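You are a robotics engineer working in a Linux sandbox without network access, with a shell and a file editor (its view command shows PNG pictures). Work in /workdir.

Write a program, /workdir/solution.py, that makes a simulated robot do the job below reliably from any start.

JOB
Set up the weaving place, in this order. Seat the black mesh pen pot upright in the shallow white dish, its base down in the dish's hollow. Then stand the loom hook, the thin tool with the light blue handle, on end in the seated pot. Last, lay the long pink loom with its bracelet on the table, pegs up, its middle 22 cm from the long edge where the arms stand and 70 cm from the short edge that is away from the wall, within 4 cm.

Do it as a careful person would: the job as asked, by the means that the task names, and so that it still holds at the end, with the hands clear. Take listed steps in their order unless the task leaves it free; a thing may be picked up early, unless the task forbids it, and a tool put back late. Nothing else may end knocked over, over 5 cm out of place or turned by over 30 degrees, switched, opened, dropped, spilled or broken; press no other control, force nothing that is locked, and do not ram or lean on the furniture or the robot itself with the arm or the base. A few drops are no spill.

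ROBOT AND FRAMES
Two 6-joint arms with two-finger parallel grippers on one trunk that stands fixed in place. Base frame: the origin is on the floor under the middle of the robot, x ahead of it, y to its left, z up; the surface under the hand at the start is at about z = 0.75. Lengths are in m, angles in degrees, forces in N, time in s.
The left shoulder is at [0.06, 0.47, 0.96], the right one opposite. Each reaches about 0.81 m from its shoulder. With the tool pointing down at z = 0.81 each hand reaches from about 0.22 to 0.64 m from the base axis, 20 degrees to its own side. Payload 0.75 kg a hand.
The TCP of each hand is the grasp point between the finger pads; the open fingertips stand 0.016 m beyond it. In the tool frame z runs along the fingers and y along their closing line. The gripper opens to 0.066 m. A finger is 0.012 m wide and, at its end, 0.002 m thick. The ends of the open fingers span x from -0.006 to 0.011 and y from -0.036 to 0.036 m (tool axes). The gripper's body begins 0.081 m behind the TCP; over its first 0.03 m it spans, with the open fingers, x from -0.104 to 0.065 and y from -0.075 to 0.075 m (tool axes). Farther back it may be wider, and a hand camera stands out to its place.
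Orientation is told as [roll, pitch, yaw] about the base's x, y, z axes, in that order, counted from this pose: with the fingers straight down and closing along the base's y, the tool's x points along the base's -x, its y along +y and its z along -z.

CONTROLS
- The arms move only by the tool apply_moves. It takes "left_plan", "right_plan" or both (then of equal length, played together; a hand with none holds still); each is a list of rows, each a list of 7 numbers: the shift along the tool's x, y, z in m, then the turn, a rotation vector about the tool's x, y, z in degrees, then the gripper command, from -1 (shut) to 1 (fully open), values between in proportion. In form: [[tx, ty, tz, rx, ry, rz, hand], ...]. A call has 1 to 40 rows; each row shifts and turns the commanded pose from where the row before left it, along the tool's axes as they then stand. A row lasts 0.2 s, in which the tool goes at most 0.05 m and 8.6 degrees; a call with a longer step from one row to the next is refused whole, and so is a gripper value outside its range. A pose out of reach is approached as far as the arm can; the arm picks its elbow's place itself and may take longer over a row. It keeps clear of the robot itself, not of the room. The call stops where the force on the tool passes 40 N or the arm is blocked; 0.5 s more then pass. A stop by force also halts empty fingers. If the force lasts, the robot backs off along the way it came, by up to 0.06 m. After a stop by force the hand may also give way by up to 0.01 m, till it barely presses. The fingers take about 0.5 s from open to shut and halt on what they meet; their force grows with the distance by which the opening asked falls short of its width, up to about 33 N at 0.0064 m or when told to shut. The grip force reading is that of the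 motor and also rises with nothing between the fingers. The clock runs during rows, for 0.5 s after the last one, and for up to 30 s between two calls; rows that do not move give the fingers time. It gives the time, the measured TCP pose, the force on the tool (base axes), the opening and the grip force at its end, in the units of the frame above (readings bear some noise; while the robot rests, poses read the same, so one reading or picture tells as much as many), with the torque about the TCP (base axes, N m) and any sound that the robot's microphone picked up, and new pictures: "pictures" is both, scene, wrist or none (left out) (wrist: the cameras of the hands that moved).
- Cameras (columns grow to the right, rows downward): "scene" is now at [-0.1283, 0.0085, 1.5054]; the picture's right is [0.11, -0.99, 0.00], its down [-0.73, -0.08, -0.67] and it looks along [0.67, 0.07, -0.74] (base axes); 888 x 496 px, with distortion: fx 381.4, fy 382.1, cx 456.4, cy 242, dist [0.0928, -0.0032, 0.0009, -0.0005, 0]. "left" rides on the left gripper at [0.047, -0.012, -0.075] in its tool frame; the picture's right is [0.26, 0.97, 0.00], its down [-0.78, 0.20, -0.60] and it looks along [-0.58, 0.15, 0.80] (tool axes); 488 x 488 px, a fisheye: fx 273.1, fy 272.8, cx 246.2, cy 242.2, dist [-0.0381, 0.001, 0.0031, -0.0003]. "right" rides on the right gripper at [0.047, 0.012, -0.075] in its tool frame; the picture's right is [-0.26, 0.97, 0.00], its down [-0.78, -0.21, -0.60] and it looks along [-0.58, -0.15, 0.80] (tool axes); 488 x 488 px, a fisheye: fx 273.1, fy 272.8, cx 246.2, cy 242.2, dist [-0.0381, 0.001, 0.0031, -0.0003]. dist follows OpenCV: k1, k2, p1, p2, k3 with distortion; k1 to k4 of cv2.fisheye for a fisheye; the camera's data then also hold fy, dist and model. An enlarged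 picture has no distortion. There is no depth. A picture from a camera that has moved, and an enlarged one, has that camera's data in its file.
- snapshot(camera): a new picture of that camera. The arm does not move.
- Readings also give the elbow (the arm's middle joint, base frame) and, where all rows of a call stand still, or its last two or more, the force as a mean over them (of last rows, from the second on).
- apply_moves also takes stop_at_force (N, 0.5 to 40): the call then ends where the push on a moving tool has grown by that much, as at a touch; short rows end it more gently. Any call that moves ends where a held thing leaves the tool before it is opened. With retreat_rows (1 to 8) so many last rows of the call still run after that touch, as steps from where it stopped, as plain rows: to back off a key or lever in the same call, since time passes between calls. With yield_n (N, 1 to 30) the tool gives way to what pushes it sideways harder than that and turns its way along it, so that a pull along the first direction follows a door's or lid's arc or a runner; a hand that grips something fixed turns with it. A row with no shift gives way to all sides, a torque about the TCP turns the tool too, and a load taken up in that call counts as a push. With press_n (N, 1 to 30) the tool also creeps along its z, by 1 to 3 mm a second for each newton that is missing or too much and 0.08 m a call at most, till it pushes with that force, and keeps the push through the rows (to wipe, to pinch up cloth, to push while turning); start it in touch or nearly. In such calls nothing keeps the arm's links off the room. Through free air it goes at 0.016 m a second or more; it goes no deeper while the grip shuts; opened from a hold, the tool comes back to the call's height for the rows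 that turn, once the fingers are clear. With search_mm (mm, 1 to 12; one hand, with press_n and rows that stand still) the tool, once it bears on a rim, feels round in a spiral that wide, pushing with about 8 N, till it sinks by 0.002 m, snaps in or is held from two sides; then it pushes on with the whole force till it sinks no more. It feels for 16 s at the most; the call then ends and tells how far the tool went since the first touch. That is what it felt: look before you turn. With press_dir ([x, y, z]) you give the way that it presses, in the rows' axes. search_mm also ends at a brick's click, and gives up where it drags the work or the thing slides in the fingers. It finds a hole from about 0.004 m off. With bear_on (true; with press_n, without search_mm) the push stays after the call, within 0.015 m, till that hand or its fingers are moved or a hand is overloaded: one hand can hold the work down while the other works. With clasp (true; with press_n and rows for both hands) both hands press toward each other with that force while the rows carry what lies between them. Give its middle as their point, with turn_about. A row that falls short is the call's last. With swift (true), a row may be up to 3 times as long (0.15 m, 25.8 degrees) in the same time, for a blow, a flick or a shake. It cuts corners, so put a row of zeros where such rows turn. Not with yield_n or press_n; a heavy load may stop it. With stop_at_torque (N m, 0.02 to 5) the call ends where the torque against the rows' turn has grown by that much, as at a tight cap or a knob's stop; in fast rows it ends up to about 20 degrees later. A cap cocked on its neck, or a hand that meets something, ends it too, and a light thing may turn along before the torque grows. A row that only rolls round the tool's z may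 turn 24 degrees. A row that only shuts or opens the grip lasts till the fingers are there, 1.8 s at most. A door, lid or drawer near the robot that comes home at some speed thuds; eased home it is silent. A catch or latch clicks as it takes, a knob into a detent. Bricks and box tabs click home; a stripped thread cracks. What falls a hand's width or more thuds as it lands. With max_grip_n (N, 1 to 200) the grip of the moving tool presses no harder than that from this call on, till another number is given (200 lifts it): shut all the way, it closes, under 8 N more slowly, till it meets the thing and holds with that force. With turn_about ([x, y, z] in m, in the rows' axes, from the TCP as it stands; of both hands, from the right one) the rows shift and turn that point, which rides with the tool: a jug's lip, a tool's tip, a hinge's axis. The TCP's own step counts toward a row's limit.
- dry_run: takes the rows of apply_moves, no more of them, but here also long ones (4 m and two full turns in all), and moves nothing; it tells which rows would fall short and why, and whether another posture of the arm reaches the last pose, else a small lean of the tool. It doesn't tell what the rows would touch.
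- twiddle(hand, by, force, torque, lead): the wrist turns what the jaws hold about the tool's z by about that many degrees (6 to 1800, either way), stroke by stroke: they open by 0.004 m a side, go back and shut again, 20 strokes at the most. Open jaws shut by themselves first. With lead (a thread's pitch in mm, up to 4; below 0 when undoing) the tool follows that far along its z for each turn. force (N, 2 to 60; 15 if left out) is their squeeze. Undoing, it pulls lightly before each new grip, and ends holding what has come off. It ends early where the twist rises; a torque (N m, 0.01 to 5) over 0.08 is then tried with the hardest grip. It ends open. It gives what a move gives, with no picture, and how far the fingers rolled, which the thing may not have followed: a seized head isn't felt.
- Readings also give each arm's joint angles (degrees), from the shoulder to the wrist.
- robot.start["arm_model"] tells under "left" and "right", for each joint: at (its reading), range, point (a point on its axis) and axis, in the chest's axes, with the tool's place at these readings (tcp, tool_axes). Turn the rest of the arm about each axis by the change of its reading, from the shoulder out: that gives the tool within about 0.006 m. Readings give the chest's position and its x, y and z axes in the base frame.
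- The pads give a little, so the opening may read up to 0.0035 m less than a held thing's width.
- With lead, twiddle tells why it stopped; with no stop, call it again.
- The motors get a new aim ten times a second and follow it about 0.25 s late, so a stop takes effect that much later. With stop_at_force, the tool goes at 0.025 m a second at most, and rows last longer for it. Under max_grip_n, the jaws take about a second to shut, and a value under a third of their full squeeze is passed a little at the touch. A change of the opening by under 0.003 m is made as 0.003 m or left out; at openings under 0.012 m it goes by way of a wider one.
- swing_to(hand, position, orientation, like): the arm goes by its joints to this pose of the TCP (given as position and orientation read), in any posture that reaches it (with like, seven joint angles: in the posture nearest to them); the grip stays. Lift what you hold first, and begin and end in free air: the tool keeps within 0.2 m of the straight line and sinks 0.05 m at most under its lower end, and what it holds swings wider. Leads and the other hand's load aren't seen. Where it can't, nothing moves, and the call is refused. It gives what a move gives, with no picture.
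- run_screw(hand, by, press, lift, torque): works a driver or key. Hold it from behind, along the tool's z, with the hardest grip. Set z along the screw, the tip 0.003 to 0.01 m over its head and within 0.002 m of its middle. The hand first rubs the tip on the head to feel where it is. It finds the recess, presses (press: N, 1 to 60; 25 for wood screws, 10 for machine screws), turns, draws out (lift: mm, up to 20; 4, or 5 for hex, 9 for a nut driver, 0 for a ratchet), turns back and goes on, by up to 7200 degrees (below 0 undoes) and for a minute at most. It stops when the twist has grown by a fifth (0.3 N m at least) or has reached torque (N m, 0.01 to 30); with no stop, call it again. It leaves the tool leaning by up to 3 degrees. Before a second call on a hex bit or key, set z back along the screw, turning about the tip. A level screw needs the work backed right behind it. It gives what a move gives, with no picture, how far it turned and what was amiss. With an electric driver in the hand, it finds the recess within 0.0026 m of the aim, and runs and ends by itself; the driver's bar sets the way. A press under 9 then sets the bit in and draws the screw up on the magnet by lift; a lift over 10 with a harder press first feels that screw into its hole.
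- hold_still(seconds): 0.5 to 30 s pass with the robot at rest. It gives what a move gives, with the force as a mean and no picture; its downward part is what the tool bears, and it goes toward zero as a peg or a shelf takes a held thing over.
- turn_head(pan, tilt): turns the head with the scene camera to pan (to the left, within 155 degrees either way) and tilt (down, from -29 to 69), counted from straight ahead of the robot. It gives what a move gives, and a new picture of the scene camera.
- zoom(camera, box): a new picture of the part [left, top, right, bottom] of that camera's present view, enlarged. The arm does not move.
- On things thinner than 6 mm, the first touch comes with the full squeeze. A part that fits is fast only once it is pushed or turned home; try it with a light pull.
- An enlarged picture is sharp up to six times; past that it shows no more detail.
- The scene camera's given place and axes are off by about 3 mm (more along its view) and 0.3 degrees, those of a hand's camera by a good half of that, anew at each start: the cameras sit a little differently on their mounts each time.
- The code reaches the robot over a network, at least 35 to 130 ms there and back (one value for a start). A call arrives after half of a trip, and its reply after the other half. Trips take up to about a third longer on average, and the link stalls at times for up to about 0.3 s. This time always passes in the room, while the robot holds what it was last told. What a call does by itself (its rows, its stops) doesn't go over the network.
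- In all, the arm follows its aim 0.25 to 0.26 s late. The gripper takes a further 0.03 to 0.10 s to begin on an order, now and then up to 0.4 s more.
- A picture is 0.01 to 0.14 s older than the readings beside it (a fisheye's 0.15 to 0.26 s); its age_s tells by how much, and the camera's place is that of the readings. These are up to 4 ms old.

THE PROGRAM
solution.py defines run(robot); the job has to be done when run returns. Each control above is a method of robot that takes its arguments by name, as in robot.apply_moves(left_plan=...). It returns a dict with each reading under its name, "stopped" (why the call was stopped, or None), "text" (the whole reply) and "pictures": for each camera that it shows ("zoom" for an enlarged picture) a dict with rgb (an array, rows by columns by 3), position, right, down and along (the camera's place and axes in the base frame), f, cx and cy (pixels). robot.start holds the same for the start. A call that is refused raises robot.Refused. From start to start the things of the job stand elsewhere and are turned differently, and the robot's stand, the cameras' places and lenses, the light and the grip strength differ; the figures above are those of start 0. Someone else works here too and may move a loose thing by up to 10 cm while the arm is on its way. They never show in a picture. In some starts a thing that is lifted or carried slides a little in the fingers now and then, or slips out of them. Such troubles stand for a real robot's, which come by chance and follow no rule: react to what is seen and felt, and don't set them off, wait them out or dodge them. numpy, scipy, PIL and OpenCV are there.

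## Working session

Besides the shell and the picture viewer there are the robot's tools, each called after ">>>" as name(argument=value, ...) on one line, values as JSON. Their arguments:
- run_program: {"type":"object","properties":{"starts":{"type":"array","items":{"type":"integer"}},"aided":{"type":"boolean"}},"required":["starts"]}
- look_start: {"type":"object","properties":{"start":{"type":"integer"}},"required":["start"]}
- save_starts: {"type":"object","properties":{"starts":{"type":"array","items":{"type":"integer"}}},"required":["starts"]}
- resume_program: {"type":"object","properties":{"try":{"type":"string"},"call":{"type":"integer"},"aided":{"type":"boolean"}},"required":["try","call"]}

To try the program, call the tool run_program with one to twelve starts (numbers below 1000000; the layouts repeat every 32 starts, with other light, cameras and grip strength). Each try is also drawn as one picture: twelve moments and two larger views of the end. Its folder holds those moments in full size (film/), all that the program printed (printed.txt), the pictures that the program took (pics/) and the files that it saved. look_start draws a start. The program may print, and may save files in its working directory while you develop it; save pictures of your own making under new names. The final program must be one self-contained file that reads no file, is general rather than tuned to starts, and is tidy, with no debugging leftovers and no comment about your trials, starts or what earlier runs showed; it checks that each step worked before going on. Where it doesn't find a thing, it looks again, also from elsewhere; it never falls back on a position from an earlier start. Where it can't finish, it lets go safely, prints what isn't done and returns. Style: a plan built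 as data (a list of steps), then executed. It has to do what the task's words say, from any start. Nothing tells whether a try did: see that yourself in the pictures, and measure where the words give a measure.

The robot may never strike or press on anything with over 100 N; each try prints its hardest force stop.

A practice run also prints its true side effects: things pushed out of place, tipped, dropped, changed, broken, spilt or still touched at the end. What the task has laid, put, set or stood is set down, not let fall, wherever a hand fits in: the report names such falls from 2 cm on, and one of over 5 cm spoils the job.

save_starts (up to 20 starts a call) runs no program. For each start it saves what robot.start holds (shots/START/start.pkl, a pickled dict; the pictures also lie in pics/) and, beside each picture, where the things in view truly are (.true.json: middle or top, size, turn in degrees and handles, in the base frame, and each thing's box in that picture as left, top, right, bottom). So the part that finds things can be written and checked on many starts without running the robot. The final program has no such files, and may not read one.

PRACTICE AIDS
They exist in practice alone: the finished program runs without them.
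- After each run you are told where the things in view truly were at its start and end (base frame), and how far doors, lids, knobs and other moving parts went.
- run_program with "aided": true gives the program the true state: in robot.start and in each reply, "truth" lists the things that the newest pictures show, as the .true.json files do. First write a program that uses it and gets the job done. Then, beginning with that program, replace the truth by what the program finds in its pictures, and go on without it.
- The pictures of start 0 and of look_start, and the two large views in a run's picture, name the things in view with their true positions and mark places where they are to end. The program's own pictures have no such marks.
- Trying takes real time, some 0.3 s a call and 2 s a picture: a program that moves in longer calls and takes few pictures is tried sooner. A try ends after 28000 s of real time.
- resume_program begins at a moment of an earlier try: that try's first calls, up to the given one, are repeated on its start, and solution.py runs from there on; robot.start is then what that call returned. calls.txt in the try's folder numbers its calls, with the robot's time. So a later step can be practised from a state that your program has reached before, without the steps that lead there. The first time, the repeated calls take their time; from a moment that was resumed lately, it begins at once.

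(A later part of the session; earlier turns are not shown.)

```bash
cd /workdir && cat src/a_head.py src/b_view.py | grep -v '#DEV'
```

```text
"""Set up the weaving place: pen pot into the dish, hook into the pot, loom to its place.

The head camera maps the table top. A hand camera's picture is matched to the wood grain of that
map, which tells where the hand truly is, so the things and the hands are measured in one frame.
"""
from collections import namedtuple
from contextlib import suppress

import cv2
import numpy as np
from scipy.optimize import least_squares
from scipy.spatial.transform import Rotation
from scipy.stats import theilslopes

# Lengths in m, angles in degrees.
TABLE_Z, TRAVEL_Z = 0.75, 0.99
POT_RADIUS, POT_HEIGHT, POT_WALL = 0.040, 0.098, 0.003
DISH_RADIUS, DISH_HEIGHT, SEAT_HEIGHT = 0.055, 0.024, 0.015
HOOK_LENGTH, HANDLE_LENGTH, HANDLE_WIDTH = 0.143, 0.086, 0.012
LOOM_LENGTH, LOOM_WIDTH = 0.312, 0.046
FROM_LONG_EDGE, FROM_SHORT_EDGE, LOOM_TOLERANCE = 0.22, 0.70, 0.04
FINGERTIP, FULL_OPENING = 0.018, 0.066
WORK_AREA = (0.20, 0.86, -0.66, 0.44)
UP = np.array([0.0, 0.0, 1.0])


class Trouble(Exception):
    """An attempt at a step did not work out."""


def turn(axes, *angles):
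    return Rotation.from_euler(axes, angles if len(axes) > 1 else angles[0], degrees=True).as_matrix()


def heading(vector):
    return float(np.degrees(np.arctan2(vector[1], vector[0])))


def toward(angle):
    return np.array([np.cos(np.radians(angle)), np.sin(np.radians(angle)), 0.0])


def wrap(angle, period=360.0):
    return (angle + period / 2) % period - period / 2


def at_height(point, z):
    return np.array([point[0], point[1], z])


def apart(a, b):
    """Distance between two points as seen from above."""
    return float(np.hypot(a[0] - b[0], a[1] - b[1]))


def unit(vector):
    return vector / np.linalg.norm(vector, axis=-1, keepdims=True)


def around(point, reach):
    return point[0] - reach, point[0] + reach, point[1] - reach, point[1] + reach


def grid(area, step, z):
    """Points of a level plane; rows run along x and columns along y."""
    lines = [low + step * np.arange(int((high - low) / step + 0.25)) for low, high in (area[:2], area[2:])]
    x, y = np.meshgrid(*lines, indexing="ij")
    return np.stack([x, y, np.full_like(x, z)], -1)


def plane(origin, first, firsts, second, seconds):
    """Points at given distances from an origin along two directions (rows, columns)."""
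    return origin + np.asarray(firsts)[:, None, None] * first + np.asarray(seconds)[:, None] * second


def blur(image, sigma):
    return cv2.GaussianBlur(image, (0, 0), sigma)


# ---------------------------------------------------------------- pictures

class View:
    """One picture with its camera."""

    def __init__(self, picture):
        self.rgb = np.ascontiguousarray(picture["rgb"], dtype=np.uint8)
        self.position = np.array(picture["position"], float)
        axes = np.array([picture["right"], picture["down"], picture["along"]], float).T
        self.axes = Rotation.from_matrix(axes).as_matrix()
        self.focal = np.array([picture["f"], picture.get("fy", picture["f"])])
        self.middle = np.array([picture["cx"], picture["cy"]])
        self.fisheye = picture.get("model") == "fisheye"
        self.dist = np.array(picture.get("dist", np.zeros(5)), float)

    def project(self, points):
        q, k = (np.asarray(points, float) - self.position) @ self.axes, self.dist
        if self.fisheye:
            r = np.hypot(q[..., 0], q[..., 1]) + 1e-12
            t = np.minimum(np.arctan2(r, q[..., 2]), 1.5)
            s = t * t
            n = q[..., :2] * (t * (1 + s * (k[0] + s * (k[1] + s * (k[2] + s * k[3])))) / r)[..., None]
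        else:
            n = q[..., :2] / np.maximum(q[..., 2:], 1e-3)
            if k.any():
                x, y = n[..., 0], n[..., 1]
                s = np.minimum(x * x + y * y, 6)
                gain = 1 + s * (k[0] + s * (k[1] + s * k[4]))
                n = np.stack([x * gain + 2 * k[2] * x * y + k[3] * (s + 2 * x * x),
                              y * gain + 2 * k[3] * x * y + k[2] * (s + 2 * y * y)], -1)
        return n * self.focal + self.middle

    def colours(self, points):
        """The colours seen at a 2-D array of points, and which of the points are in the picture."""
        pixels = self.project(points).astype(np.float32)
        seen = ((pixels >= 1) & (pixels <= np.array(self.rgb.shape[1::-1]) - 2)).all(-1)
        if self.fisheye:
            seen &= (((pixels - self.middle) / self.focal) ** 2).sum(-1) < 1.0
        return cv2.remap(self.rgb, pixels, None, cv2.INTER_LINEAR) * seen[..., None], seen


class Mosaic:
    """Pictures taken from one place; each point is read from the sharpest one that shows it."""

    def __init__(self, views):
        self.views = sorted(views, key=lambda view: view.focal[0])
        self.position = views[0].position

    def colours(self, points):
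        rgb, seen = self.views[0].colours(points)
        for view in self.views[1:]:
            more, inside = view.colours(points)
            rgb[inside] = more[inside]
            seen |= inside
        return rgb, seen


def hsv(rgb):
    return cv2.split(cv2.cvtColor(rgb, cv2.COLOR_RGB2HSV))


def is_wood(rgb):
    hue, saturation, value = hsv(blur(rgb, 1))
    return (hue >= 8) & (hue <= 21) & (saturation > 150) & (value > 35)


def wood_grain(rgb, mask):
    """The fine pattern of the wood, free of shadows and brightness."""
    weight = mask.astype(np.float32)

    def mean(image, sigma):
        return blur(image * weight, sigma) / (blur(weight, sigma) + 1e-4)

    level = np.log(rgb[..., :2].astype(np.float32).sum(-1) + 20)
    fine = mean(level, 0.8) - mean(level, 4)
    return fine / np.sqrt(mean(fine * fine, 10) + 1e-5) * weight


def shrink(mask, size):
    return cv2.erode(mask.astype(np.uint8), np.ones((size, size), np.uint8))


class TableMap:
    """The wood grain of the table as seen from above, to which hand cameras are matched."""

    STEP = 0.001
    ROUNDS = ((24, 45, 4.0), (20, 8, 2.0), (16, 4, 1.2))  # half patch, search, tolerance (map steps)

    def __init__(self, mosaic):
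        self.points = grid(WORK_AREA, self.STEP, TABLE_Z)
        rgb, _ = mosaic.colours(self.points)
        self.grain = wood_grain(rgb, shrink(is_wood(rgb), 3))

    def register(self, view, axis):
        """Correct the view's camera pose; False, and no change, if the grain does not match.

        The pose may be far off about the given axis, so several turns about it are tried.
        """
        position, axes = view.position, view.axes
        for angle in (0, 6, -6, 12, -12):
            view.position, view.axes = position, Rotation.from_rotvec(np.radians(angle) * axis).as_matrix() @ axes
            for half, search, tolerance in self.ROUNDS:
                seen, mapped = self._match(view, half, search)
                agreeing = self._fit(view, seen, mapped, tolerance) if len(seen) >= 6 else 0
                if agreeing < 6:
                    break
            turned = np.degrees(Rotation.from_matrix(view.axes @ axes.T).magnitude())
            near = turned < 18 and np.linalg.norm(view.position - position) < 0.04
            if near and agreeing >= max(20, 0.6 * len(seen)):
                return True
        view.position, view.axes = position, axes
        return False

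    def _match(self, view, half, search):
        """Where patches of the view seem to lie on the table, and where the map has them."""
        centre = (view.position[:2] + 0.05 * view.axes[:2, 2] - self.points[0, 0, :2]) / self.STEP
        low = np.maximum(centre.astype(int) - 260, 0)
        points = self.points[low[0]:low[0] + 520, low[1]:low[1] + 520]
        if min(points.shape[:2]) < 4 * half:
            return [], []
        rgb, _ = view.colours(points)
        usable = shrink(is_wood(rgb) & (unit(view.position - points)[..., 2] > 0.42), 5)
        grain = wood_grain(rgb, usable)
        padded = np.pad(self.grain, search)
        size, seen, mapped = 2 * half, [], []
        for i in range(0, grain.shape[0] - size, half):
            for j in range(0, grain.shape[1] - size, half):
                if usable[i:i + size, j:j + size].mean() < 0.6:
                    continue
                patch = grain[i:i + size, j:j + size]
                window = padded[low[0] + i:, low[1] + j:][:size + 2 * search, :size + 2 * search]
                score = cv2.matchTemplate(window, patch, cv2.TM_CCORR) / ((patch * patch).sum() + 1e-6)
                if score.max() > 0.2:
                    seen.append(points[i + half, j + half])
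                    mapped.append(seen[-1] + self.STEP * np.append(peak(score) - search, 0))
        return np.array(seen), np.array(mapped)

    def _fit(self, view, seen, mapped, tolerance):
        """Move the camera so that the patches land on their matches; how many then agree."""
        rays = seen - view.position

        def misfit(change):
            place, way = view.position + change[:3], Rotation.from_rotvec(change[3:]).apply(rays)
            return (place + way * ((TABLE_Z - place[2]) / way[:, 2:]) - mapped)[:, :2] / self.STEP

        start = misfit(np.zeros(6))
        slope = np.stack([(misfit(1e-4 * axis) - start) / 1e-4 for axis in np.eye(6)], -1)
        prior = np.diag([100.0] * 3 + [10.0] * 3)
        random, guesses = np.random.default_rng(0), []
        for _ in range(200):
            few = random.choice(len(seen), 3, replace=False)
            a = slope[few].reshape(-1, 6)
            guesses.append(-np.linalg.solve(a.T @ a + prior @ prior, a.T @ start[few].ravel()))
        guess = min(guesses, key=lambda g: np.minimum(((start + slope @ g) ** 2).sum(1), tolerance ** 2).sum())
        change = least_squares(lambda c: np.r_[misfit(c).ravel(), 0.3 * prior @ c], guess, loss="cauchy",
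                               f_scale=tolerance / 2, x_scale=[0.001] * 3 + [0.005] * 3).x
        agreeing = int((np.linalg.norm(misfit(change), axis=1) < tolerance).sum())
        view.position = view.position + change[:3]
        view.axes = Rotation.from_rotvec(change[3:]).as_matrix() @ view.axes
        return agreeing


def peak(score):
    """Row and column of the highest score, to a fraction of a step."""
    i, j = np.unravel_index(score.argmax(), score.shape)
    if not (0 < i < score.shape[0] - 1 and 0 < j < score.shape[1] - 1):
        return np.array([i, j], float)
    lines = score[i - 1:i + 2, j], score[i, j - 1:j + 2]
    return np.array([i, j]) + [0.5 * (a - c) / (a - 2 * b + c - 1e-9) for a, b, c in lines]
```

```bash
cd /workdir && cat src/c_find.py | grep -v '#DEV' | sed -n '1,205p;275,340p'
```

```text
# ---------------------------------------------------------------- finding things

Pot = namedtuple("Pot", "foot axis")  # the middle of its underside, and the way to its rim
Bar = namedtuple("Bar", "point way")  # hook: butt and way to the tip; loom: middle and long way
Band = namedtuple("Band", "radius height half side")  # a circular edge: side +1 outer, -1 inner

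POT_BANDS = (Band(0.0405, 0.0940, 0.0030, 1), Band(0.0384, 0.0940, 0.0032, -1), Band(0.0405, 0.0052, 0.0047, 1))
POT_RINGS = ((0.0395, 0.094, 1), (0.047, 0.094, -0.6), (0.032, 0.094, -0.4),  # radius, height, weight
             (0.035, 0.004, 0.6), (0.047, 0.004, -0.6))
DISH_BANDS = (Band(DISH_RADIUS, DISH_HEIGHT - 0.001, 0.0007, 1),)

# How firmly a fit keeps a round thing's x, y, z and its two leans at their first values.
UPRIGHT = np.array([0, 0, 1e5, 1e4, 1e4])
KNOWN_HEIGHT = np.array([0, 0, 1e5, 10, 10])
FREE = np.array([0, 0, 300, 10, 10])


def ramp(value, zero, one):
    return np.clip((value.astype(np.float32) - zero) / (one - zero), 0, 1)


def wood_level(view):
    """How bright the table is in a picture; other brightnesses are judged against it."""
    rgb = (view.views[-1] if isinstance(view, Mosaic) else view).rgb[::3, ::3]
    wood = is_wood(np.ascontiguousarray(rgb))
    return float(np.median(rgb[..., 0][wood])) if wood.sum() > 50 else 170.0


def blackness(rgb, level):
    red, blue = rgb[..., 0].astype(np.float32), rgb[..., 2]
    return ramp(np.log((red + 1.2 * np.maximum(red - blue, 0) + 4) / level), 0.1, -1.4)


def whiteness(rgb, level):
    _, saturation, value = hsv(rgb)
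    green_lack = (rgb[..., 2].astype(np.float32) - rgb[..., 1]) / np.maximum(value, 1)
    return ramp(saturation, 130, 50) * ramp(value / level, 0.3, 0.6) * ramp(green_lack, 0.16, 0.08)


def is_handle(rgb):
    hue, saturation, value = hsv(rgb)
    return (hue >= 78) & (hue <= 102) & (saturation > 60) & (value > 35)


def is_loom(rgb):
    green, blue = rgb[..., 1].astype(np.float32), rgb[..., 2].astype(np.float32)
    return (blue > 1.1 * green + 3) & (blue > 0.5 * rgb[..., 0]) & (hsv(rgb)[1] > 35)


def ring_means(view, area, z, quality, rings, step=0.002):
    """For each place in the area, the mean quality in rings around it, at the height z."""
    pad = int(max(outer for _, outer in rings) / step) + 1
    points = grid(np.add(area, np.array([-1, 1, -1, 1]) * pad * step), step, z)
    rgb, seen = view.colours(points)
    seen = seen.astype(np.float32)
    value = quality(rgb, wood_level(view)) * seen
    radius, means = step * np.hypot(*np.mgrid[-pad:pad + 1, -pad:pad + 1]), []
    for inner, outer in rings:
        kernel = ramp(np.abs(radius - (inner + outer) / 2), (outer - inner + step) / 2, (outer - inner - step) / 2)
        kernel /= kernel.sum()
        mean = cv2.filter2D(value, -1, kernel) / np.maximum(cv2.filter2D(seen, -1, kernel), 0.5)
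        means.append(mean[pad:-pad, pad:-pad])
    return points[pad:-pad, pad:-pad], means


def best_places(points, score, count):
    score = score.copy()
    for _ in range(count):
        place = points.reshape(-1, 3)[score.argmax()]
        yield place, score.max()
        score[np.linalg.norm(points - place, axis=-1) < 0.025] = -np.inf


def fit_round(views, bands, quality, foot, axis, stiffness, reaches=(0.006, 0.003, 0.0015)):
    """Fit a round thing's circular edges to pictures.

    The stiffness holds the foot's x, y, z and the axis to their first values. Gives the foot, the
    axis and, for each picture and band, the part of the edge that was found.
    """
    angles = np.radians(np.arange(0, 360, 5.0))[:, None]
    east = unit(np.cross([0.1, 1, 0], axis))
    north, levels = np.cross(axis, east), [wood_level(view) for view in views]

    def edge(change, band, eye):
        tip = Rotation.from_rotvec(change[3] * east + change[4] * north)
        up, out = tip.apply(axis), tip.apply(np.cos(angles) * east + np.sin(angles) * north)
        points, tangent = foot + change[:3] + band.height * up + band.radius * out, np.cross(up, out)
        normal = unit(np.cross(tangent, points - eye))
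        normal *= band.side * np.sign((normal * out).sum(1, keepdims=True))
        return points + band.half * np.sign(normal @ up)[:, None] * up, normal, tangent

    change, step, half = np.zeros(5), 0.00025, 6
    for reach in reaches:
        offsets, found = np.arange(-reach - half * step, reach + (half + 0.5) * step, step), []
        for view, level in zip(views, levels):
            for band in bands:
                points, normal, tangent = edge(change, band, view.position)
                line = points[:, None] + offsets[:, None] * normal[:, None]
                samples = [view.colours(line + along * tangent[:, None]) for along in (-0.0012, 0, 0.0012)]
                profile = np.mean([quality(rgb, level) for rgb, _ in samples], axis=0)
                fall = cv2.filter2D(profile, -1, -np.sin(np.linspace(-np.pi, np.pi, 2 * half + 1))[None] / 3.73)
                fall = fall[:, half:-half]
                strong = (fall.max(1) > 0.2) & samples[1][1].all(1)
                found.append((band, view.position, line[np.arange(len(line)), half + fall.argmax(1)], normal, strong))

        def gaps(c):
            return [1000 * ((edge(c, band, eye)[0] - spots) * normal).sum(1)[strong]
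                    for band, eye, spots, normal, strong in found]

        change = least_squares(lambda c: np.concatenate(gaps(c) + [c * stiffness]), change, loss="cauchy",
                               f_scale=200 * reach, x_scale=[0.001] * 3 + [0.01] * 2, max_nfev=25).x
    parts = np.reshape([(np.abs(gap) < 0.8).sum() / len(angles) for gap in gaps(change)], (len(views), -1))
    return foot + change[:3], Rotation.from_rotvec(change[3] * east + change[4] * north).apply(axis), parts


def find_dish(view, area=WORK_AREA):
    """The middle of the dish's underside."""
    points, (rim, beyond) = ring_means(view, area, TABLE_Z + DISH_HEIGHT, whiteness, ((0.046, 0.053), (0.058, 0.064)))
    fits = [fit_round([view], DISH_BANDS, whiteness, at_height(place, TABLE_Z), UP, UPRIGHT)
            for place, score in best_places(points, rim - beyond, 3) if score > 0.25]
    fits = [fit for fit in fits if fit[2].max() > 0.33]
    return max(fits, key=lambda fit: fit[2].max())[0] if fits else None


def trace_pot(views, guesses, *stiffnesses):
    """The pot near one of some poses: the fit that explains most of its edges."""
    fits = [fit_round(views, POT_BANDS, blackness, *guess, stiffness, (0.008, 0.005, 0.003, 0.0015))
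            for guess in guesses for stiffness in stiffnesses]
    foot, axis, parts = max(fits, key=lambda fit: fit[2].sum())
    return Pot(foot, axis) if parts.mean() > 0.21 and axis[2] > 0.8 else None


def likeliest_pots(views, feet, axes):
    """Of many poses, the two in which rim and floor are darkest against what lies beside them."""
    angles, east = np.radians(np.arange(0, 360, 12))[:, None], unit(np.cross([0.1, 1, 0], axes))
    out, score = np.cos(angles) * east[:, None] + np.sin(angles) * np.cross(axes, east)[:, None], 0
    for view in views:
        for radius, height, weight in POT_RINGS:
            rgb, seen = view.colours((feet + height * axes)[:, None] + radius * out)
            score += weight * (blackness(rgb, wood_level(view)) * seen).mean(1)
    return [Pot(feet[k], axes[k]) for k in np.argsort(-score)[:2]]


def trace_held_pot(views, pot, pivot, closing):
    """The pot in the fingers; it may have slid from the given pose and swung about the pivot."""
    forward = unit(np.cross(closing, UP))
    swing, roll, drop, slide = np.mgrid[-30:31:3, -12:13:4, -12:29:4, -12:13:4].reshape(4, -1, 1)
    turns = Rotation.from_rotvec(swing * closing + roll * forward, degrees=True)
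    feet = pivot + turns.apply(pot.foot - pivot) + (slide * forward - drop * UP) / 1000
    return trace_pot(views, likeliest_pots(views, feet, turns.apply(pot.axis)), FREE)


def find_pot(view, dish):
    """The pot, if it stands about upright on the table or on the dish."""
    guesses = []
    for area, floor, count in ((WORK_AREA, TABLE_Z, 4), (around(dish, DISH_RADIUS), TABLE_Z + SEAT_HEIGHT, 2)):
        points, (inside, rim, outside) = ring_means(view, area, floor + POT_HEIGHT - 0.003, blackness,
                                                    ((0.028, 0.033), (0.037, 0.040), (0.044, 0.049)))
        _, (base, beyond) = ring_means(view, area, floor + 0.004, blackness, ((0.030, 0.038), (0.044, 0.052)))
        score = rim - (inside + outside) / 2 + 0.5 * cv2.dilate(base - beyond, np.ones((9, 9), np.uint8))
        if floor == TABLE_Z:
            score[np.linalg.norm((points - dish)[..., :2], axis=-1) < DISH_RADIUS + POT_RADIUS / 2] = -np.inf
        guesses += [Pot(at_height(place, floor), UP) for place, _ in best_places(points, score, count)]
    return trace_pot([view], guesses, UPRIGHT, KNOWN_HEIGHT)


def long_axis(points):
    """Middle, way, length and width of a set of points that fills a strip."""
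    middle = points.mean(0)
    _, spread, ways = np.linalg.svd(points - middle, full_matrices=False)
    low, high = np.percentile((points - middle) @ ways[0], [0.5, 99.5])
    return middle + ways[0] * (low + high) / 2, ways[0], (high - low) / 0.99, spread[1] * np.sqrt(12 / len(points))


def handles(view, points):
    """The light blue strips that a picture shows on a plane of points, longest first."""
    mask = cv2.morphologyEx(is_handle(view.colours(points)[0]).astype(np.uint8), cv2.MORPH_OPEN, np.ones((4, 4)))
    count, labels, stats, _ = cv2.connectedComponentsWithStats(cv2.morphologyEx(mask, cv2.MORPH_CLOSE, np.ones((4, 4))))
    strips = [long_axis(points[labels == k]) for k in range(1, count) if stats[k, cv2.CC_STAT_AREA] > 200]
    return sorted((strip for strip in strips if 0.007 < strip[3] < 0.02), key=lambda strip: -strip[2])


def find_hook(view):
    """The hook lying on the table. Its tip is at the end that the shaft and the dark grip are nearer to."""
    for middle, way, length, _ in handles(view, grid(WORK_AREA, 0.001, TABLE_Z + HANDLE_WIDTH / 2)):
        if not 0.9 < length / HANDLE_LENGTH < 1.25:
            continue

        def tipward(way):
            side = np.cross(UP, way)
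            shaft = view.colours(plane(middle, side, np.linspace(-0.006, 0.006, 25), way, np.linspace(0.05, 0.085, 40)))
            grip = view.colours(plane(middle, side, np.linspace(-0.004, 0.004, 9), way, np.linspace(0.008, 0.02, 20)))
            across = np.median(hsv(shaft[0])[1], axis=1)
            paler = min(across[:4].mean(), across[-4:].mean()) - across[7:-7].min()
            return np.clip(paler / 80, 0, 1) - 4 * np.log(hsv(grip[0])[2].mean() + 1)

        way = max(way, -way, key=tipward)
        return Bar(middle - way * HANDLE_LENGTH / 2, way)
    return None


def crowding(view, spot, way):
    """How much nearer other things come to the hook at this spot from its right than from its left."""
    across = np.arange(-25, 26) / 1000
    rgb, _ = view.colours(plane(at_height(spot, TABLE_Z), way, across[15:-15], np.cross(UP, way), across))
    if clean.sum() < 30 or (within & (width < 20)).sum() > 5 or (pink & (np.abs(along) > 0.19)).sum() > 5:
        return None
    slope, offset = theilslopes((solid @ across)[clean] / width[clean], along[clean], method="joint")[:2]
    return Bar(loom.point + offset * side, unit(loom.way + slope * side))


def find_loom(view):
    """The loom lying on the table."""
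    step = 0.003
    points = grid(WORK_AREA, step, TABLE_Z + 0.013)
    mask = cv2.morphologyEx(is_loom(view.colours(points)[0]).astype(np.uint8), cv2.MORPH_CLOSE, np.ones((4, 4)))
    mask, reach = blur(mask.astype(np.float32), 1.5), int(LOOM_LENGTH / 2 / step) + 2
    offsets, guesses = step * np.moveaxis(np.mgrid[-reach:reach + 1, -reach:reach + 1], 0, -1), []
    for angle in range(0, 180, 3):
        along, across = np.abs(offsets @ toward(angle)[:2]), np.abs(offsets @ toward(angle + 90)[:2])
        kernel = ((along < LOOM_LENGTH / 2) & (across < LOOM_WIDTH / 2)).astype(np.float32)
        cover = cv2.filter2D(mask, -1, kernel / kernel.sum(), borderType=cv2.BORDER_CONSTANT)
        guesses.append((cover.max(), angle, cover.argmax()))
    cover, angle, index = max(guesses)
    if cover < 0.7:
        return None
    loom = Bar(at_height(points.reshape(-1, 3)[index], TABLE_Z), toward(angle))
    return trace_loom(view, loom) or loom


def table_edge(view, start, inward, along):
    """A point on a straight edge of the table and its inward normal, searched from outside."""
    depth = np.arange(0, 0.45, 0.001)
    lines = start + along[:, None, None] * np.cross(UP, inward) + depth[:, None] * inward
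    rgb, _ = view.colours(lines)
    rgb = cv2.blur(rgb, (1, 3))
    top = is_wood(rgb) * ramp(rgb[..., 0] / wood_level(view), 0.25, 0.55)
    rise = cv2.filter2D(top, -1, np.r_[-np.ones(8), 0, np.ones(8)][None] / 8)
    crest = (rise > 0.5) & (rise == cv2.dilate(rise, np.ones((1, 15), np.uint8)))
    spots = lines[crest]
    if len(spots) < len(along) / 3:
        return None
    # The edge is the outermost long straight line along which the wood begins.
    found = []
    for angle in np.arange(-12, 12.1, 0.5):
        normal = turn("Z", angle) @ inward
        level = np.sort(spots @ normal)
        votes = np.searchsorted(level, level + 0.003) - np.searchsorted(level, level - 0.003)
        found.append((votes.max(), angle, level[votes.argmax()]))
    votes, angle, level = max(found)
    if votes < len(along) / 3:
        return None
    middle, way, _, _ = long_axis(spots[np.abs(spots @ (turn("Z", angle) @ inward) - level) < 0.004])
    normal = np.cross(UP, way)
    return middle, normal * np.sign(normal @ inward)


def find_loom_place(view):
    """Where the loom's middle belongs. The wall is at the robot's right."""
    long_edge = table_edge(view, np.array([0.18, 0, TABLE_Z]), toward(0), np.arange(-0.5, 0.55, 0.004))
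    if long_edge is None:
        return None
    corner_side = np.array([long_edge[0][0], 0.9, TABLE_Z])
    short_edge = table_edge(view, corner_side, toward(-90), np.arange(0.03, 0.55, 0.004))
    if short_edge is None:
        return None
    normals = np.array([long_edge[1][:2], short_edge[1][:2]])
    levels = [long_edge[0] @ long_edge[1] + FROM_LONG_EDGE, short_edge[0] @ short_edge[1] + FROM_SHORT_EDGE]
    return at_height(np.linalg.solve(normals, levels), TABLE_Z)
```

```bash
cd /workdir && cat src/d_arm.py | grep -v '#DEV'
```

```text
# ---------------------------------------------------------------- arms

class Arm:
    """One arm, commanded by where its tool is truly to be.

    A posture is (waist, shoulder, elbow, pitch, side, roll). A stance is the tool's (tilt, side,
    roll) relative to the arm's upright plane: tilt 0 points down and 90 straight outward. With
    side 0 the forearm does not turn, and the wrist may pass through its stretched position.
    """

    DOWN = np.diag([-1.0, 1.0, -1.0])
    ROLL_LIMIT = 170

    def __init__(self, robot, side):
        self.robot, self.side = robot, side
        self.sign = 1 if side == "right" else -1
        model = robot.start["arm_model"][side]
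        shoulder, elbow, wrist = (np.array(model["point"][k]) for k in (1, 3, 5))
        self.shoulder = shoulder + robot.start["chest position"]
        self.links = np.linalg.norm([elbow - shoulder, wrist - elbow, model["tcp"] - wrist], axis=1)
        self.shift, self.twist = np.zeros(3), np.eye(3)  # the true pose against the read one
        self.asked_opening, self.shut = FULL_OPENING, False
        self.way_back = []  # poses that return what it holds
        self.reply = robot.start
        self.command = self.aim = self.read_posture()

    # Kinematics, in terms of the readings.

    def forward(self, posture):
        waist, shoulder, elbow, pitch, side, roll = posture
        upper, fore = np.radians([shoulder, shoulder + elbow])
        out, up = self.links[:2] @ np.array([[np.sin(upper), np.cos(upper)], [np.sin(fore), np.cos(fore)]])
        axes = turn("ZYX", waist, shoulder + elbow + pitch, side) @ turn("Z", roll)
        return self.shoulder + out * toward(waist) + up * UP + self.links[2] * axes[:, 2], axes

    def _wrist(self, position, stance):
        """The waist angle, and how far out and up from the shoulder the wrist lies."""
        tilt, side = np.radians(stance[:2])
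        way, hand = position - self.shoulder, self.links[2]
        flat, aside = np.hypot(*way[:2]), -hand * np.sin(side)
        waist = heading(way) - np.degrees(np.arcsin(np.clip(aside / flat, -1, 1)))
        out = np.sqrt(max(flat ** 2 - aside ** 2, 0)) - hand * np.cos(side) * np.sin(tilt)
        return waist, out, way[2] + hand * np.cos(side) * np.cos(tilt)

    def stretch(self, position, stance):
        """The wrist's distance from the shoulder, as a part of the arm's length."""
        return np.hypot(*self._wrist(position, stance)[1:]) / self.links[:2].sum()

    def inverse(self, position, stance):
        if not 0.25 < self.stretch(position, stance) < 0.995:
            raise Trouble(f"a place is out of the {self.side} arm's reach")
        waist, out, up = self._wrist(position, stance)
        (a, b), c = self.links[:2], np.hypot(out, up)
        upper = np.degrees(np.arctan2(out, up) - np.arccos((a * a + c * c - b * b) / (2 * a * c)))
        elbow = 180 - np.degrees(np.arccos((a * a + b * b - c * c) / (2 * a * b)))
        return np.array([waist, upper, elbow, 180 - stance[0] - upper - elbow, stance[1], stance[2]])

    @staticmethod
    def stance_in(posture):
        return np.array([180 - posture[1:4].sum(), posture[4], posture[5]])

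    @staticmethod
    def _stance_of(waist, axes):
        pitch, side, roll = Rotation.from_matrix(turn("Z", -waist) @ axes).as_euler("YXZ", degrees=True)
        return np.array([wrap(180 - pitch), side, roll])

    def read_pose(self):
        angles = self.reply[self.side + "_orientation"]
        return np.array(self.reply[self.side + "_position"]), turn("xyz", *angles) @ self.DOWN

    def read_posture(self):
        position, axes = self.read_pose()
        waist = heading(position - self.links[2] * axes[:, 2] - self.shoulder)
        return self.inverse(position, self._stance_of(waist, axes))

    # The true pose.

    def true_axes(self, position, stance):
        waist = self._wrist(position, stance)[0]
        return turn("ZYX", waist, 180 - stance[0], stance[1]) @ self.twist @ turn("Z", stance[2])

    def _offset(self, position):
        return turn("Z", heading(position - self.shoulder)) @ self.shift

    @property
    def position(self):
        position = self.read_pose()[0]
        return position + self._offset(position)

    @property
    def stance(self):
        return self.stance_in(self.read_posture())

    @property
    def axes(self):
        return self.true_axes(self.read_pose()[0], self.stance)

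    @property
    def opening(self):
        return self.reply[self.side + "_opening"]

    @property
    def holding(self):
        return self.shut and self.opening > self.asked_opening + 0.001

    def stance_for(self, position, axes):
        """The stance that gives the tool these true axes at this position, as far as the roll can."""
        stance = np.zeros(3)
        for _ in range(6):
            roll = turn("Z", stance[2])
            stance = self._stance_of(self._wrist(position, stance)[0], axes @ roll.T @ self.twist.T @ roll)
        nearest = self.aim[5] + wrap(stance[2] - self.aim[5])
        stance[2] = np.clip(nearest if abs(nearest) < 185 else stance[2], -self.ROLL_LIMIT, self.ROLL_LIMIT)
        return stance

    def pose_placing(self, held, wanted):
        """The pose, with side 0, that brings a point and a direction of the tool's frame to the wanted ones."""
        position, stance = wanted[0], np.array([45.0, 0, 0])
        for _ in range(4):
            stance[::2] = least_squares(lambda x: self.true_axes(position, (x[0], 0, x[1])) @ held[1] - wanted[1],
                                        stance[::2]).x
            position = wanted[0] - self.true_axes(position, stance) @ held[0]
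        return position, stance

    def to_tool(self, thing):
        return type(thing)(self.axes.T @ (thing[0] - self.position), self.axes.T @ thing[1])

    def from_tool(self, thing):
        return type(thing)(self.position + self.axes @ thing[0], self.axes @ thing[1])

    def look(self, table):
        """A picture of the hand camera; its match with the table's map renews the true pose."""
        self.play([self.command], pictures="wrist")
        view = View(self.reply["pictures"][self.side])
        position, axes = self.read_pose()
        mount, mount_axes = axes.T @ (view.position - position), axes.T @ view.axes
        view.position, view.axes = self.position + self.axes @ mount, self.axes @ mount_axes
        view.matched = table.register(view, self.axes[:, 2])
        if view.matched:
            true = view.axes @ mount_axes.T
            roll = turn("Z", self.stance[2])
            self.twist = roll @ axes.T @ true @ roll.T
            self.shift = turn("Z", -heading(position - self.shoulder)) @ (view.position - true @ mount - position)
        return view

    # Motion.

    def play(self, postures, pictures="none", **options):
        """Send rows that pass through these postures."""
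        rows, last, grip = [], self.command, 2 * self.asked_opening / FULL_OPENING - 1
        position, axes = self.forward(last)
        for goal in postures:
            end, end_axes = self.forward(goal)
            angle = np.degrees(Rotation.from_matrix(axes.T @ end_axes).magnitude())
            count = int(max(np.linalg.norm(end - position) / 0.045, angle / 8)) + 1
            for posture in np.linspace(last, goal, count + 1)[1:]:
                end, end_axes = self.forward(posture)
                spin = Rotation.from_matrix(axes.T @ end_axes).as_rotvec(degrees=True)
                rows.append([float(v) for v in (*axes.T @ (end - position), *spin, grip)])
                position, axes = end, end_axes
            last = goal
        for first in range(0, len(rows), 40):
            self.reply = self.robot.apply_moves(**{self.side + "_plan": rows[first:first + 40]},
                                                pictures=pictures, **options)
            if self.reply["stopped"] or "out of reach" in self.reply["text"]:
                self.command = self.read_posture()
                raise Trouble(f"the {self.side} arm stopped: {self.reply['stopped'] or 'out of reach'}")
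        self.command = last

    def _leads(self, posture):
        """How far the command runs ahead of each joint as it falls and as it rises, due to friction."""
        position, axes = self.forward(posture)
        out = apart(position - 0.8 * self.links[2] * axes[:, 2], self.shoulder)
        return np.array([[-0.15, 0.39 - 6.0 * out, -0.87, -0.25, 0, -0.2], [0.15, 0.3 - 1.2 * out, 0, 0.25, 0, 0.2]])

    def move(self, position, stance=None, speed=0.12):
        """Go straight to a true position, allowing for each joint's friction, and come to rest."""
        here = self.read_posture()
        here[4] = self.aim[4]
        start, start_stance = self.forward(here)[0], self.stance_in(here)
        stance = self.stance_in(self.aim) if stance is None else np.array(stance, float)
        end = position - self._offset(position)
        self.aim = self.inverse(end, stance)
        count = int(np.ceil(max(np.linalg.norm(end - start) / (0.2 * speed), 1,
                                np.abs(stance - start_stance).sum() / 6, np.abs(self.aim - here)[:4].max() / 5)))
        lead, run, postures = (self.command - here) * [1, 1, 1, 1, 0, 1], np.zeros(6), []
        for part in np.linspace(0, 1, count + 1)[1:]:
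            posture = self.inverse(start + part * (end - start), start_stance + part * (stance - start_stance))
            step, here = posture - here, posture
            run = np.where(step * run > 0, run + step, step)
            lead = lead + (np.choose(run > 0, self._leads(posture)) - lead) * np.minimum(np.abs(run) / 0.15, 1)
            postures.append(posture + lead)
        self.play(postures + [postures[-1]] * 2)

    def carry(self, position, stance, speed=0.12):
        """Move with something in the fingers, and note the pose for the way back."""
        self.move(position, stance, speed)
        self.way_back.append((position, stance))

    def feel_table(self, position, stance):
        """Touch the table with the fingertips, then hold them just clear of it."""
        self.move(position - 0.002 * UP, stance, speed=0.03)
        touched = self.position[2]
        for _ in range(3):
            self.move(at_height(position, touched + 0.002))
            if 0.0005 < self.position[2] - touched < 0.0035:
                break

    def swing(self, position, stance):
        """Go by the joints to a pose in free air; this also fixes the commanded pose anew."""
        posture = self.inverse(np.array(position, float), stance)
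        position, axes = self.forward(posture)
        waist, shoulder, elbow, pitch, _, roll = posture
        self.reply = self.robot.swing_to(
            hand=self.side, position=position.tolist(),
            orientation=Rotation.from_matrix(axes @ self.DOWN).as_euler("xyz", degrees=True).tolist(),
            like=[float(v) for v in (self.sign * waist, shoulder - 11, 0, elbow + 11, 0, pitch, self.sign * roll)])
        self.command = self.aim = posture

    def shut_fingers(self, to):
        self.asked_opening, self.shut = to, True
        self.play([self.command] * 4)

    def let_go(self):
        self.asked_opening, self.shut, self.way_back = min(self.opening + 0.024, FULL_OPENING), False, []
        self.play([self.command] * 4)

    def drawn_in(self, position, stance):
        """The position, or the nearest one toward the shoulder that the arm reaches with ease."""
        while self.stretch(position, stance) > 0.93:
            position = position + 0.005 * toward(heading(self.shoulder - position))
        return position

    def park(self):
        if self.position[2] < TRAVEL_Z:
            self.move(self.drawn_in(at_height(self.position, TRAVEL_Z), self.stance_in(self.aim)))
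        self.swing(self.shoulder + [0.22, 0, 0.1], (0, 0, 0))
```

```bash
cd /workdir && cat src/e_job.py | grep -v '#DEV'
```

```text
# ---------------------------------------------------------------- the workplace

class Workplace:
    """The robot at the table, and what it last saw there."""

    GAZES = ((0, 50), (-8, 54), (8, 46))
    LOOKOUTS = (("right", 0.40, -0.33), ("right", 0.50, -0.15), ("left", 0.48, 0.12))

    def __init__(self, robot):
        self.robot = robot
        self.arms = {side: Arm(robot, side) for side in ("left", "right")}
        self.setbacks, self.loom_set_down = 0, False
        self.scene = self.mosaic = self.table = None
        self.dish = self.pot = self.loom = self.loom_place = None

    def survey(self):
        """With the arms out of the way, map the table; after a setback, from another head pose."""
        for arm in self.arms.values():
            arm.park()
        pan, tilt = self.GAZES[self.setbacks % len(self.GAZES)]
        self.robot.turn_head(pan=pan, tilt=tilt)
        self.robot.hold_still(seconds=0.5)
        self.scene = View(self.robot.snapshot(camera="scene")["pictures"]["scene"])
        tiles = [self.zoom(xs + ys, TABLE_Z, TABLE_Z + 0.03)
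                 for xs in ((0.2, 0.5), (0.48, 0.86)) for ys in ((-0.66, -0.1), (-0.12, 0.44))]
        self.mosaic = Mosaic([self.scene] + tiles)
        self.table = TableMap(self.mosaic)

    def zoom(self, area, low, high):
        pixels = self.scene.project([[x, y, z] for x in area[:2] for y in area[2:] for z in (low, high)])
        box = np.clip([pixels.min(0), pixels.max(0) + 1], 0, self.scene.rgb.shape[1::-1])
        return View(self.robot.zoom(camera="scene", box=box.astype(int).ravel().tolist())["pictures"]["zoom"])

    def closeup(self, pot):
        return self.zoom(around(pot.foot, 0.08), TABLE_Z, pot.foot[2] + POT_HEIGHT + 0.01)

    def find(self, name, finder):
        """Look for a thing in the survey, and failing that through the hand cameras."""
        found = finder(self.mosaic)
        for side, x, y in self.LOOKOUTS:
            if found is not None:
                return found
            arm = self.arms[side]
            arm.move(np.array([x, y, TRAVEL_Z]), (30, 0, 0))
            view = arm.look(self.table)
            found = finder(view) if view.matched else None
            arm.park()
        if found is None:
            raise Trouble(f"the {name} is not to be seen")
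        return found

    def nearer_arm(self, point):
        return min(self.arms.values(), key=lambda arm: apart(point, arm.shoulder))

    def take(self, arm, name, thing, grasp, trace, opening, heights, shut_to=0.0):
        """Come down on a thing, looking again at each height, and shut the fingers on it."""
        position, stance = grasp(thing)
        arm.asked_opening, steep = opening, np.minimum(stance, [30, 180, 180])
        short_of_it = at_height(position + 0.15 * (arm.shoulder - position), TRAVEL_Z)
        arm.move(arm.drawn_in(short_of_it, steep), steep, speed=0.2)
        if not arm.look(self.table).matched:
            raise Trouble("the hand camera does not recognise the table")
        for height in heights:
            position, stance = grasp(thing)
            arm.move(arm.drawn_in(position + height * UP, stance), stance)
            thing = trace(arm.look(self.table), thing)
            if thing is None:
                raise Trouble(f"the {name} is no longer where it was")
        position, stance = grasp(thing)
        arm.move(position + 0.7 * heights[-1] * UP, stance)
        arm.move(position + 0.008 * UP, stance, speed=0.06)
        if position[2] < TABLE_Z + FINGERTIP + 0.005:
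            arm.feel_table(position, stance)
        else:
            arm.move(position, stance, speed=0.03)
        arm.shut_fingers(shut_to)
        if not arm.holding:
            raise Trouble(f"the fingers missed the {name}")
        return thing

    def recover(self):
        """Put back what a hand still holds, and open the fingers."""
        self.setbacks += 1
        for arm in self.arms.values():
            for pose in reversed(arm.way_back):
                for _ in range(3):
                    with suppress(Trouble, self.robot.Refused):
                        if arm.holding:
                            arm.move(*pose, speed=0.08)
                        break
            if arm.shut:
                with suppress(Trouble, self.robot.Refused):
                    arm.let_go()


# ---------------------------------------------------------------- the pot

def pot_is_seated(place):
    place.dish = place.find("dish", find_dish)
    seated = Pot(place.dish + SEAT_HEIGHT * UP, UP)
    place.pot = (trace_pot([place.closeup(seated)], [seated], KNOWN_HEIGHT)
                 or place.find("pot", lambda view: find_pot(view, place.dish)))
    lean = np.degrees(np.arccos(min(place.pot.axis[2], 1)))
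    return apart(place.pot.foot, place.dish) < 0.008 and (lean < 5 or lean < 9 and hook_is_standing(place))


def seat_pot(place):
    """Pinch the pot's rim from the side, and set the pot into the dish."""
    pot, dish, arm = place.pot, place.dish, place.nearer_arm(place.pot.foot)

    def grasp(pot, tilt):
        """The flatter the fingers come, the less deep they fit into the round rim."""
        forward, _, down = turn("Y", tilt).T * [[-1], [1], [1]]
        depth = np.interp(tilt, (30, 45, 60), (0.032, 0.020, 0.011))
        rim = FINGERTIP * UP - depth * down - 0.015 * forward + [0, arm.sign * (POT_RADIUS - POT_WALL / 2), 0]
        return arm.pose_placing((rim + POT_HEIGHT * down, -down), pot)

    def trace(view, pot):
        guesses = [Pot(pot.foot + shift * toward(0), pot.axis) for shift in (0, -0.008, 0.008)]
        return trace_pot([place.closeup(pot), view] if view.matched else [view], guesses, FREE)

    def foot_to(point):
        """The pose that holds the pot at a point, as upright as the arm's reach allows."""
        inward = toward(heading(arm.shoulder - point))
        for lean in np.radians(np.arange(0, 30, 2)):
            axis = np.cos(lean) * UP + np.sin(lean) * inward
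            pose = arm.pose_placing(held, (point + POT_RADIUS * np.sin(lean) * UP, axis))
            if arm.stretch(*pose) < 0.94:
                break
        return pose

    def foot_over(point):
        """The pose in which the pot clears the loom and the dish even if it slides down to the fingertips."""
        depth = POT_HEIGHT + (held.foot - FINGERTIP * UP) @ held.axis
        return foot_to(point + (0.052 + max(depth, 0)) * UP)

    def measure():
        """The pot in the tool's frame, and the head camera's picture of it."""
        view, expected = arm.look(place.table), arm.from_tool(held)
        zoom = place.closeup(expected)
        pot = trace_held_pot([zoom, view], expected, arm.position, arm.axes[:, 1])
        if pot is None:
            raise Trouble("the pot does not hang in the fingers as it should")
        return arm.to_tool(pot), zoom

    tilt = next((tilt for tilt in range(30, 64) if arm.stretch(*grasp(pot, tilt)) < 0.93), 64)
    pot = place.take(arm, "pot", pot, lambda pot: grasp(pot, tilt), trace, 0.034, (0.09, 0.055))
    held = arm.to_tool(pot)
    arm.way_back = [foot_to(pot.foot)]
    arm.move(*foot_over(pot.foot), speed=0.05)
    held, _ = measure()
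    arm.way_back = [foot_to(pot.foot), foot_over(pot.foot)]
    arm.move(*arm.way_back[-1], speed=0.06)
    for _ in range(4):
        arm.move(*foot_over(dish), speed=0.08)
        held, zoom = measure()
        arm.way_back = [foot_to(pot.foot), foot_over(pot.foot)]
        seen = find_dish(zoom, around(dish, 0.02))
        if seen is None:
            seen = find_dish(place.zoom(around(dish, 0.18), TABLE_Z, TABLE_Z + DISH_HEIGHT), around(dish, 0.12))
        if seen is None:
            raise Trouble("the dish is no longer where it was")
        dish = seen
        if apart(arm.from_tool(held).foot, dish) < 0.015:
            break
    else:
        raise Trouble("the pot did not get over the dish")
    seat = dish + SEAT_HEIGHT * UP
    arm.way_back = [foot_to(seat)]
    arm.move(*foot_to(seat + 0.015 * UP), speed=0.08)
    held, _ = measure()
    arm.move(*foot_to(seat + 0.007 * UP))
    arm.move(*foot_to(seat - 0.001 * UP), speed=0.03)
    arm.move(arm.position + 0.0015 * UP)  # fingers that still press would tilt the pot as they open
    arm.let_go()
    arm.move(arm.position + 0.055 * UP, speed=0.08)


# ---------------------------------------------------------------- the hook

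def hook_is_standing(place):
    view = place.zoom(around(place.pot.foot, 0.09), TABLE_Z, TABLE_Z + 0.17)
    return find_standing_hook(view, place.pot) is not None


def stand_hook(place):
    """Take the hook near its butt, turn the hand level so that it hangs, and lower it into the pot.

    The level hand's own camera cannot see the table, so the other hand watches from the side.
    """
    hook, pot, from_butt = place.find("hook", find_hook), place.pot, 0.02
    arm = place.nearer_arm(hook.point)
    watcher, = (other for other in place.arms.values() if other is not arm)

    def grasp(hook):
        spot = hook.point + from_butt * hook.way
        spot += np.clip(crowding(place.mosaic, spot, hook.way), -0.008, 0.008) * np.cross(UP, hook.way)
        tips = at_height(spot, TABLE_Z if spot[2] < TABLE_Z + HANDLE_WIDTH else spot[2] - HANDLE_WIDTH / 2)
        tilt = next((tilt for tilt in range(45) if arm.stretch(tips + 0.12 * UP, (tilt, 0, 0)) < 0.92), 45)
        fingers = turn("ZY", heading(tips - arm.shoulder), 180 - tilt) @ UP
        closing, position = unit(np.cross(fingers, hook.way)), tips - FINGERTIP * fingers
        return position, arm.stance_for(position, np.column_stack([np.cross(closing, fingers), closing, fingers]))

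    def measure():
        """The hook in the tool's frame; it may have slid or swung in the fingers."""
        hook, view = arm.from_tool(held), watcher.look(place.table)
        zoom = place.zoom(around(hook.point, 0.09), hook.point[2] - 0.12, hook.point[2] + 0.03)
        seen = trace_hook([zoom, view], hook, [place.mosaic, background])
        if seen is None or seen.way[2] > -0.5:
            raise Trouble("the hook does not hang in the fingers as it should")
        if HOOK_LENGTH - (arm.position - seen.point) @ seen.way < POT_HEIGHT:
            raise Trouble("the hook is held too low to reach the pot's floor")
        return arm.to_tool(seen), view

    def tip_to(point):
        position, stance = arm.pose_placing((held.point + HOOK_LENGTH * held.way, held.way), (point, hanging))
        if not (25 < stance[0] < 110 and abs(stance[2]) < 50):
            raise Trouble("the hook has swung too far in the fingers")
        return position, stance

    def tip():
        hook = arm.from_tool(held)
        return hook.point + HOOK_LENGTH * hook.way

    facing = heading(pot.foot - watcher.shoulder) - 40 * arm.sign
    post = at_height(pot.foot - 0.19 * toward(facing), TRAVEL_Z)
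    watcher.asked_opening = FULL_OPENING
    watcher.move(post, watcher.stance_for(post, turn("ZY", facing, 155)), speed=0.2)
    background = watcher.look(place.table)
    if not background.matched:
        raise Trouble("the hand camera does not recognise the table")

    hook = place.take(arm, "hook", hook, grasp, lambda view, hook: trace_hook([place.mosaic, view], hook),
                      0.028, (0.10, 0.05))
    held, home = arm.to_tool(hook), (arm.position, arm.stance_in(arm.aim))
    held = Bar(held.point * [1, 0, 1], unit(held.way * [1, 0, 1]))
    arm.way_back = [home]
    arm.carry(home[0] + 0.03 * UP, home[1], speed=0.08)
    arm.carry(arm.drawn_in(home[0] + 0.16 * UP, home[1]), home[1] * [1, 0, 1])

    # It is brought in from the middle of the table, and stood leaning away from there.
    aside = toward(heading(pot.foot - arm.shoulder) + 90 * arm.sign)
    hanging, mouth = unit(-UP - 0.2 * aside), POT_HEIGHT * UP
    position, stance = tip_to(pot.foot + mouth - 0.12 * aside)
    arm.carry(position - 0.05 * UP, stance * [0.6, 1, 1])
    arm.carry(*tip_to(pot.foot + mouth + 0.04 * UP - 0.06 * aside))
    arm.carry(*tip_to(pot.foot + mouth + 0.04 * UP), speed=0.08)
    held, view = measure()
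    pot = trace_pot([place.closeup(pot), view], [pot], KNOWN_HEIGHT)
    if pot is None:
        raise Trouble("the pot is no longer where it was")
    for _ in range(3):
        arm.carry(*tip_to(pot.foot + mouth + 0.02 * UP), speed=0.08)
        held, _ = measure()
        if apart(tip(), pot.foot) < 0.015 and arm.from_tool(held).way @ hanging > 0.98:
            break
    else:
        raise Trouble("the hook did not get over the pot")
    floor = pot.foot + 0.004 * UP - 0.01 * aside
    arm.move(*tip_to(floor + 0.05 * UP), speed=0.08)
    held, _ = measure()
    arm.move(*tip_to(floor + 0.012 * UP), speed=0.05)
    arm.move(*tip_to(floor), speed=0.02)
    arm.let_go()
    arm.move(arm.position - 0.075 * arm.axes[:, 2] + 0.015 * UP, speed=0.06)


# ---------------------------------------------------------------- the loom

def loom_is_laid(place):
    """A loom that slipped out near its place may rest on other things, so it is laid again."""
    place.loom, place.loom_place = place.find("loom", find_loom), place.find("table's corner", find_loom_place)
    return place.loom_set_down and apart(place.loom.point, place.loom_place) < LOOM_TOLERANCE - 0.01


def free_pose_near(view, loom, goal):
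    """The pose for the loom, close to its goal, that best keeps it off the other things."""
    step, points = 0.002, grid(around(goal, 0.24), 0.002, TABLE_Z)
    along, across = np.moveaxis(np.abs((points - loom.point) @ np.array([loom.way, np.cross(UP, loom.way)]).T), -1, 0)
    free = is_wood(view.colours(points)[0]) | ((along < LOOM_LENGTH / 2 + 0.025) & (across < LOOM_WIDTH / 2 + 0.025))
    free = cv2.morphologyEx(free.astype(np.uint8), cv2.MORPH_CLOSE, np.ones((2, 2)))
    room = cv2.distanceTransform(free, cv2.DIST_L2, 5) * step

    def merit(pose):
        body = plane(pose.point, pose.way, np.linspace(-0.5, 0.5, 53) * LOOM_LENGTH,
                     np.cross(UP, pose.way), np.linspace(-0.5, 0.5, 7) * LOOM_WIDTH)
        rows, columns, _ = np.round((body - points[0, 0]) / step).astype(int).T
        gaps = room[rows, columns]
        return (min(gaps.min(), 0.022) - 0.5 * (gaps == 0).mean() - 0.6 * apart(pose.point, goal)
                - 0.0003 * abs(wrap(heading(pose.way) - heading(loom.way))))

    spots = [spot for spot in grid(around(goal, 0.024), 0.004, TABLE_Z).reshape(-1, 3) if apart(spot, goal) < 0.023]
    return max((Bar(spot, turn("Z", angle) @ loom.way) for spot in spots for angle in range(-24, 25, 4)), key=merit)


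def lay_loom(place):
    """Take the loom across the middle of its base and carry it low to its place."""
    arm, lift = place.nearer_arm(place.loom.point), 0.03
    loom = Bar(place.loom.point, place.loom.way * np.sign(place.loom.way @ (place.loom.point - arm.shoulder)))
    goal = free_pose_near(place.mosaic, loom, place.loom_place)

    def grasp(loom, lean, height=0.0):
        axes = turn("ZY", heading(loom.way), 180 - lean)
        position = loom.point + (0.005 * np.sin(np.radians(lean)) + height) * UP - FINGERTIP * axes[:, 2]
        return position, arm.stance_for(position, axes)

    def bring(pose, height, speed):
        arm.move(*grasp(pose, lean, height), speed=speed)
        if not arm.holding:
            raise Trouble("the loom slipped out of the fingers")

    lean = next((lean for lean in range(12, 32)
                 if max(arm.stretch(*grasp(pose, lean, lift)) for pose in (loom, goal)) < 0.95), 32)
    # The fingers shut only so far that, should the base slip out, they do not pinch the bracelet.
    loom = place.take(arm, "loom", loom, lambda loom: grasp(loom, lean), trace_loom, FULL_OPENING, (0.12, 0.06),
                      shut_to=LOOM_WIDTH - 0.005)
    if arm.opening > LOOM_WIDTH + 0.008:
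        raise Trouble("the fingers did not shut on the loom's base")
    clear, place.loom_set_down = arm.position[2] - grasp(loom, lean)[0][2], False

    # The dish's rim may overhang the loom, which is then drawn out from under it first.
    side, to_dish = np.cross(UP, loom.way), place.dish - loom.point
    overlap = DISH_RADIUS + LOOM_WIDTH / 2 + 0.012 - abs(to_dish @ side)
    if overlap > 0 and abs(to_dish @ loom.way) < LOOM_LENGTH / 2 + DISH_RADIUS / 2:
        loom = Bar(loom.point - min(overlap, 0.025) * np.sign(to_dish @ side) * side, loom.way)
        bring(loom, clear + 0.002, 0.03)
    arm.way_back = [grasp(loom, lean, clear), grasp(loom, lean, lift)]
    bring(loom, lift, 0.05)
    bring(goal, lift, 0.08)
    arm.look(place.table)
    bring(goal, clear + 0.01, 0.06)
    bring(goal, clear - 0.002, 0.03)
    arm.let_go()
    place.loom_set_down = True
    arm.move(arm.position - 0.06 * arm.axes[:, 2], speed=0.06)


# ---------------------------------------------------------------- the plan

Step = namedtuple("Step", "words act check")

PLAN = [
    Step("seat the pen pot in the dish", seat_pot, pot_is_seated),
    Step("stand the loom hook in the pot", stand_hook, hook_is_standing),
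    Step("lay the loom in its place", lay_loom, loom_is_laid),
]
ROUNDS = 12


def run(robot):
    """Survey the table and work on the first step that does not hold, until all of them do."""
    place, done = Workplace(robot), 0
    for rounds_left in range(ROUNDS, -1, -1):
        try:
            place.survey()
            done = 0
            while done < len(PLAN) and PLAN[done].check(place):
                done += 1
            if done == len(PLAN) or not rounds_left:
                break
            print(f"Going to {PLAN[done].words}.")
            PLAN[done].act(place)
        except (Trouble, robot.Refused, ValueError) as trouble:
            print(f"Trouble: {trouble}")
            place.recover()
    for step in PLAN[done:]:
        print(f"Not done: {step.words}.")
```

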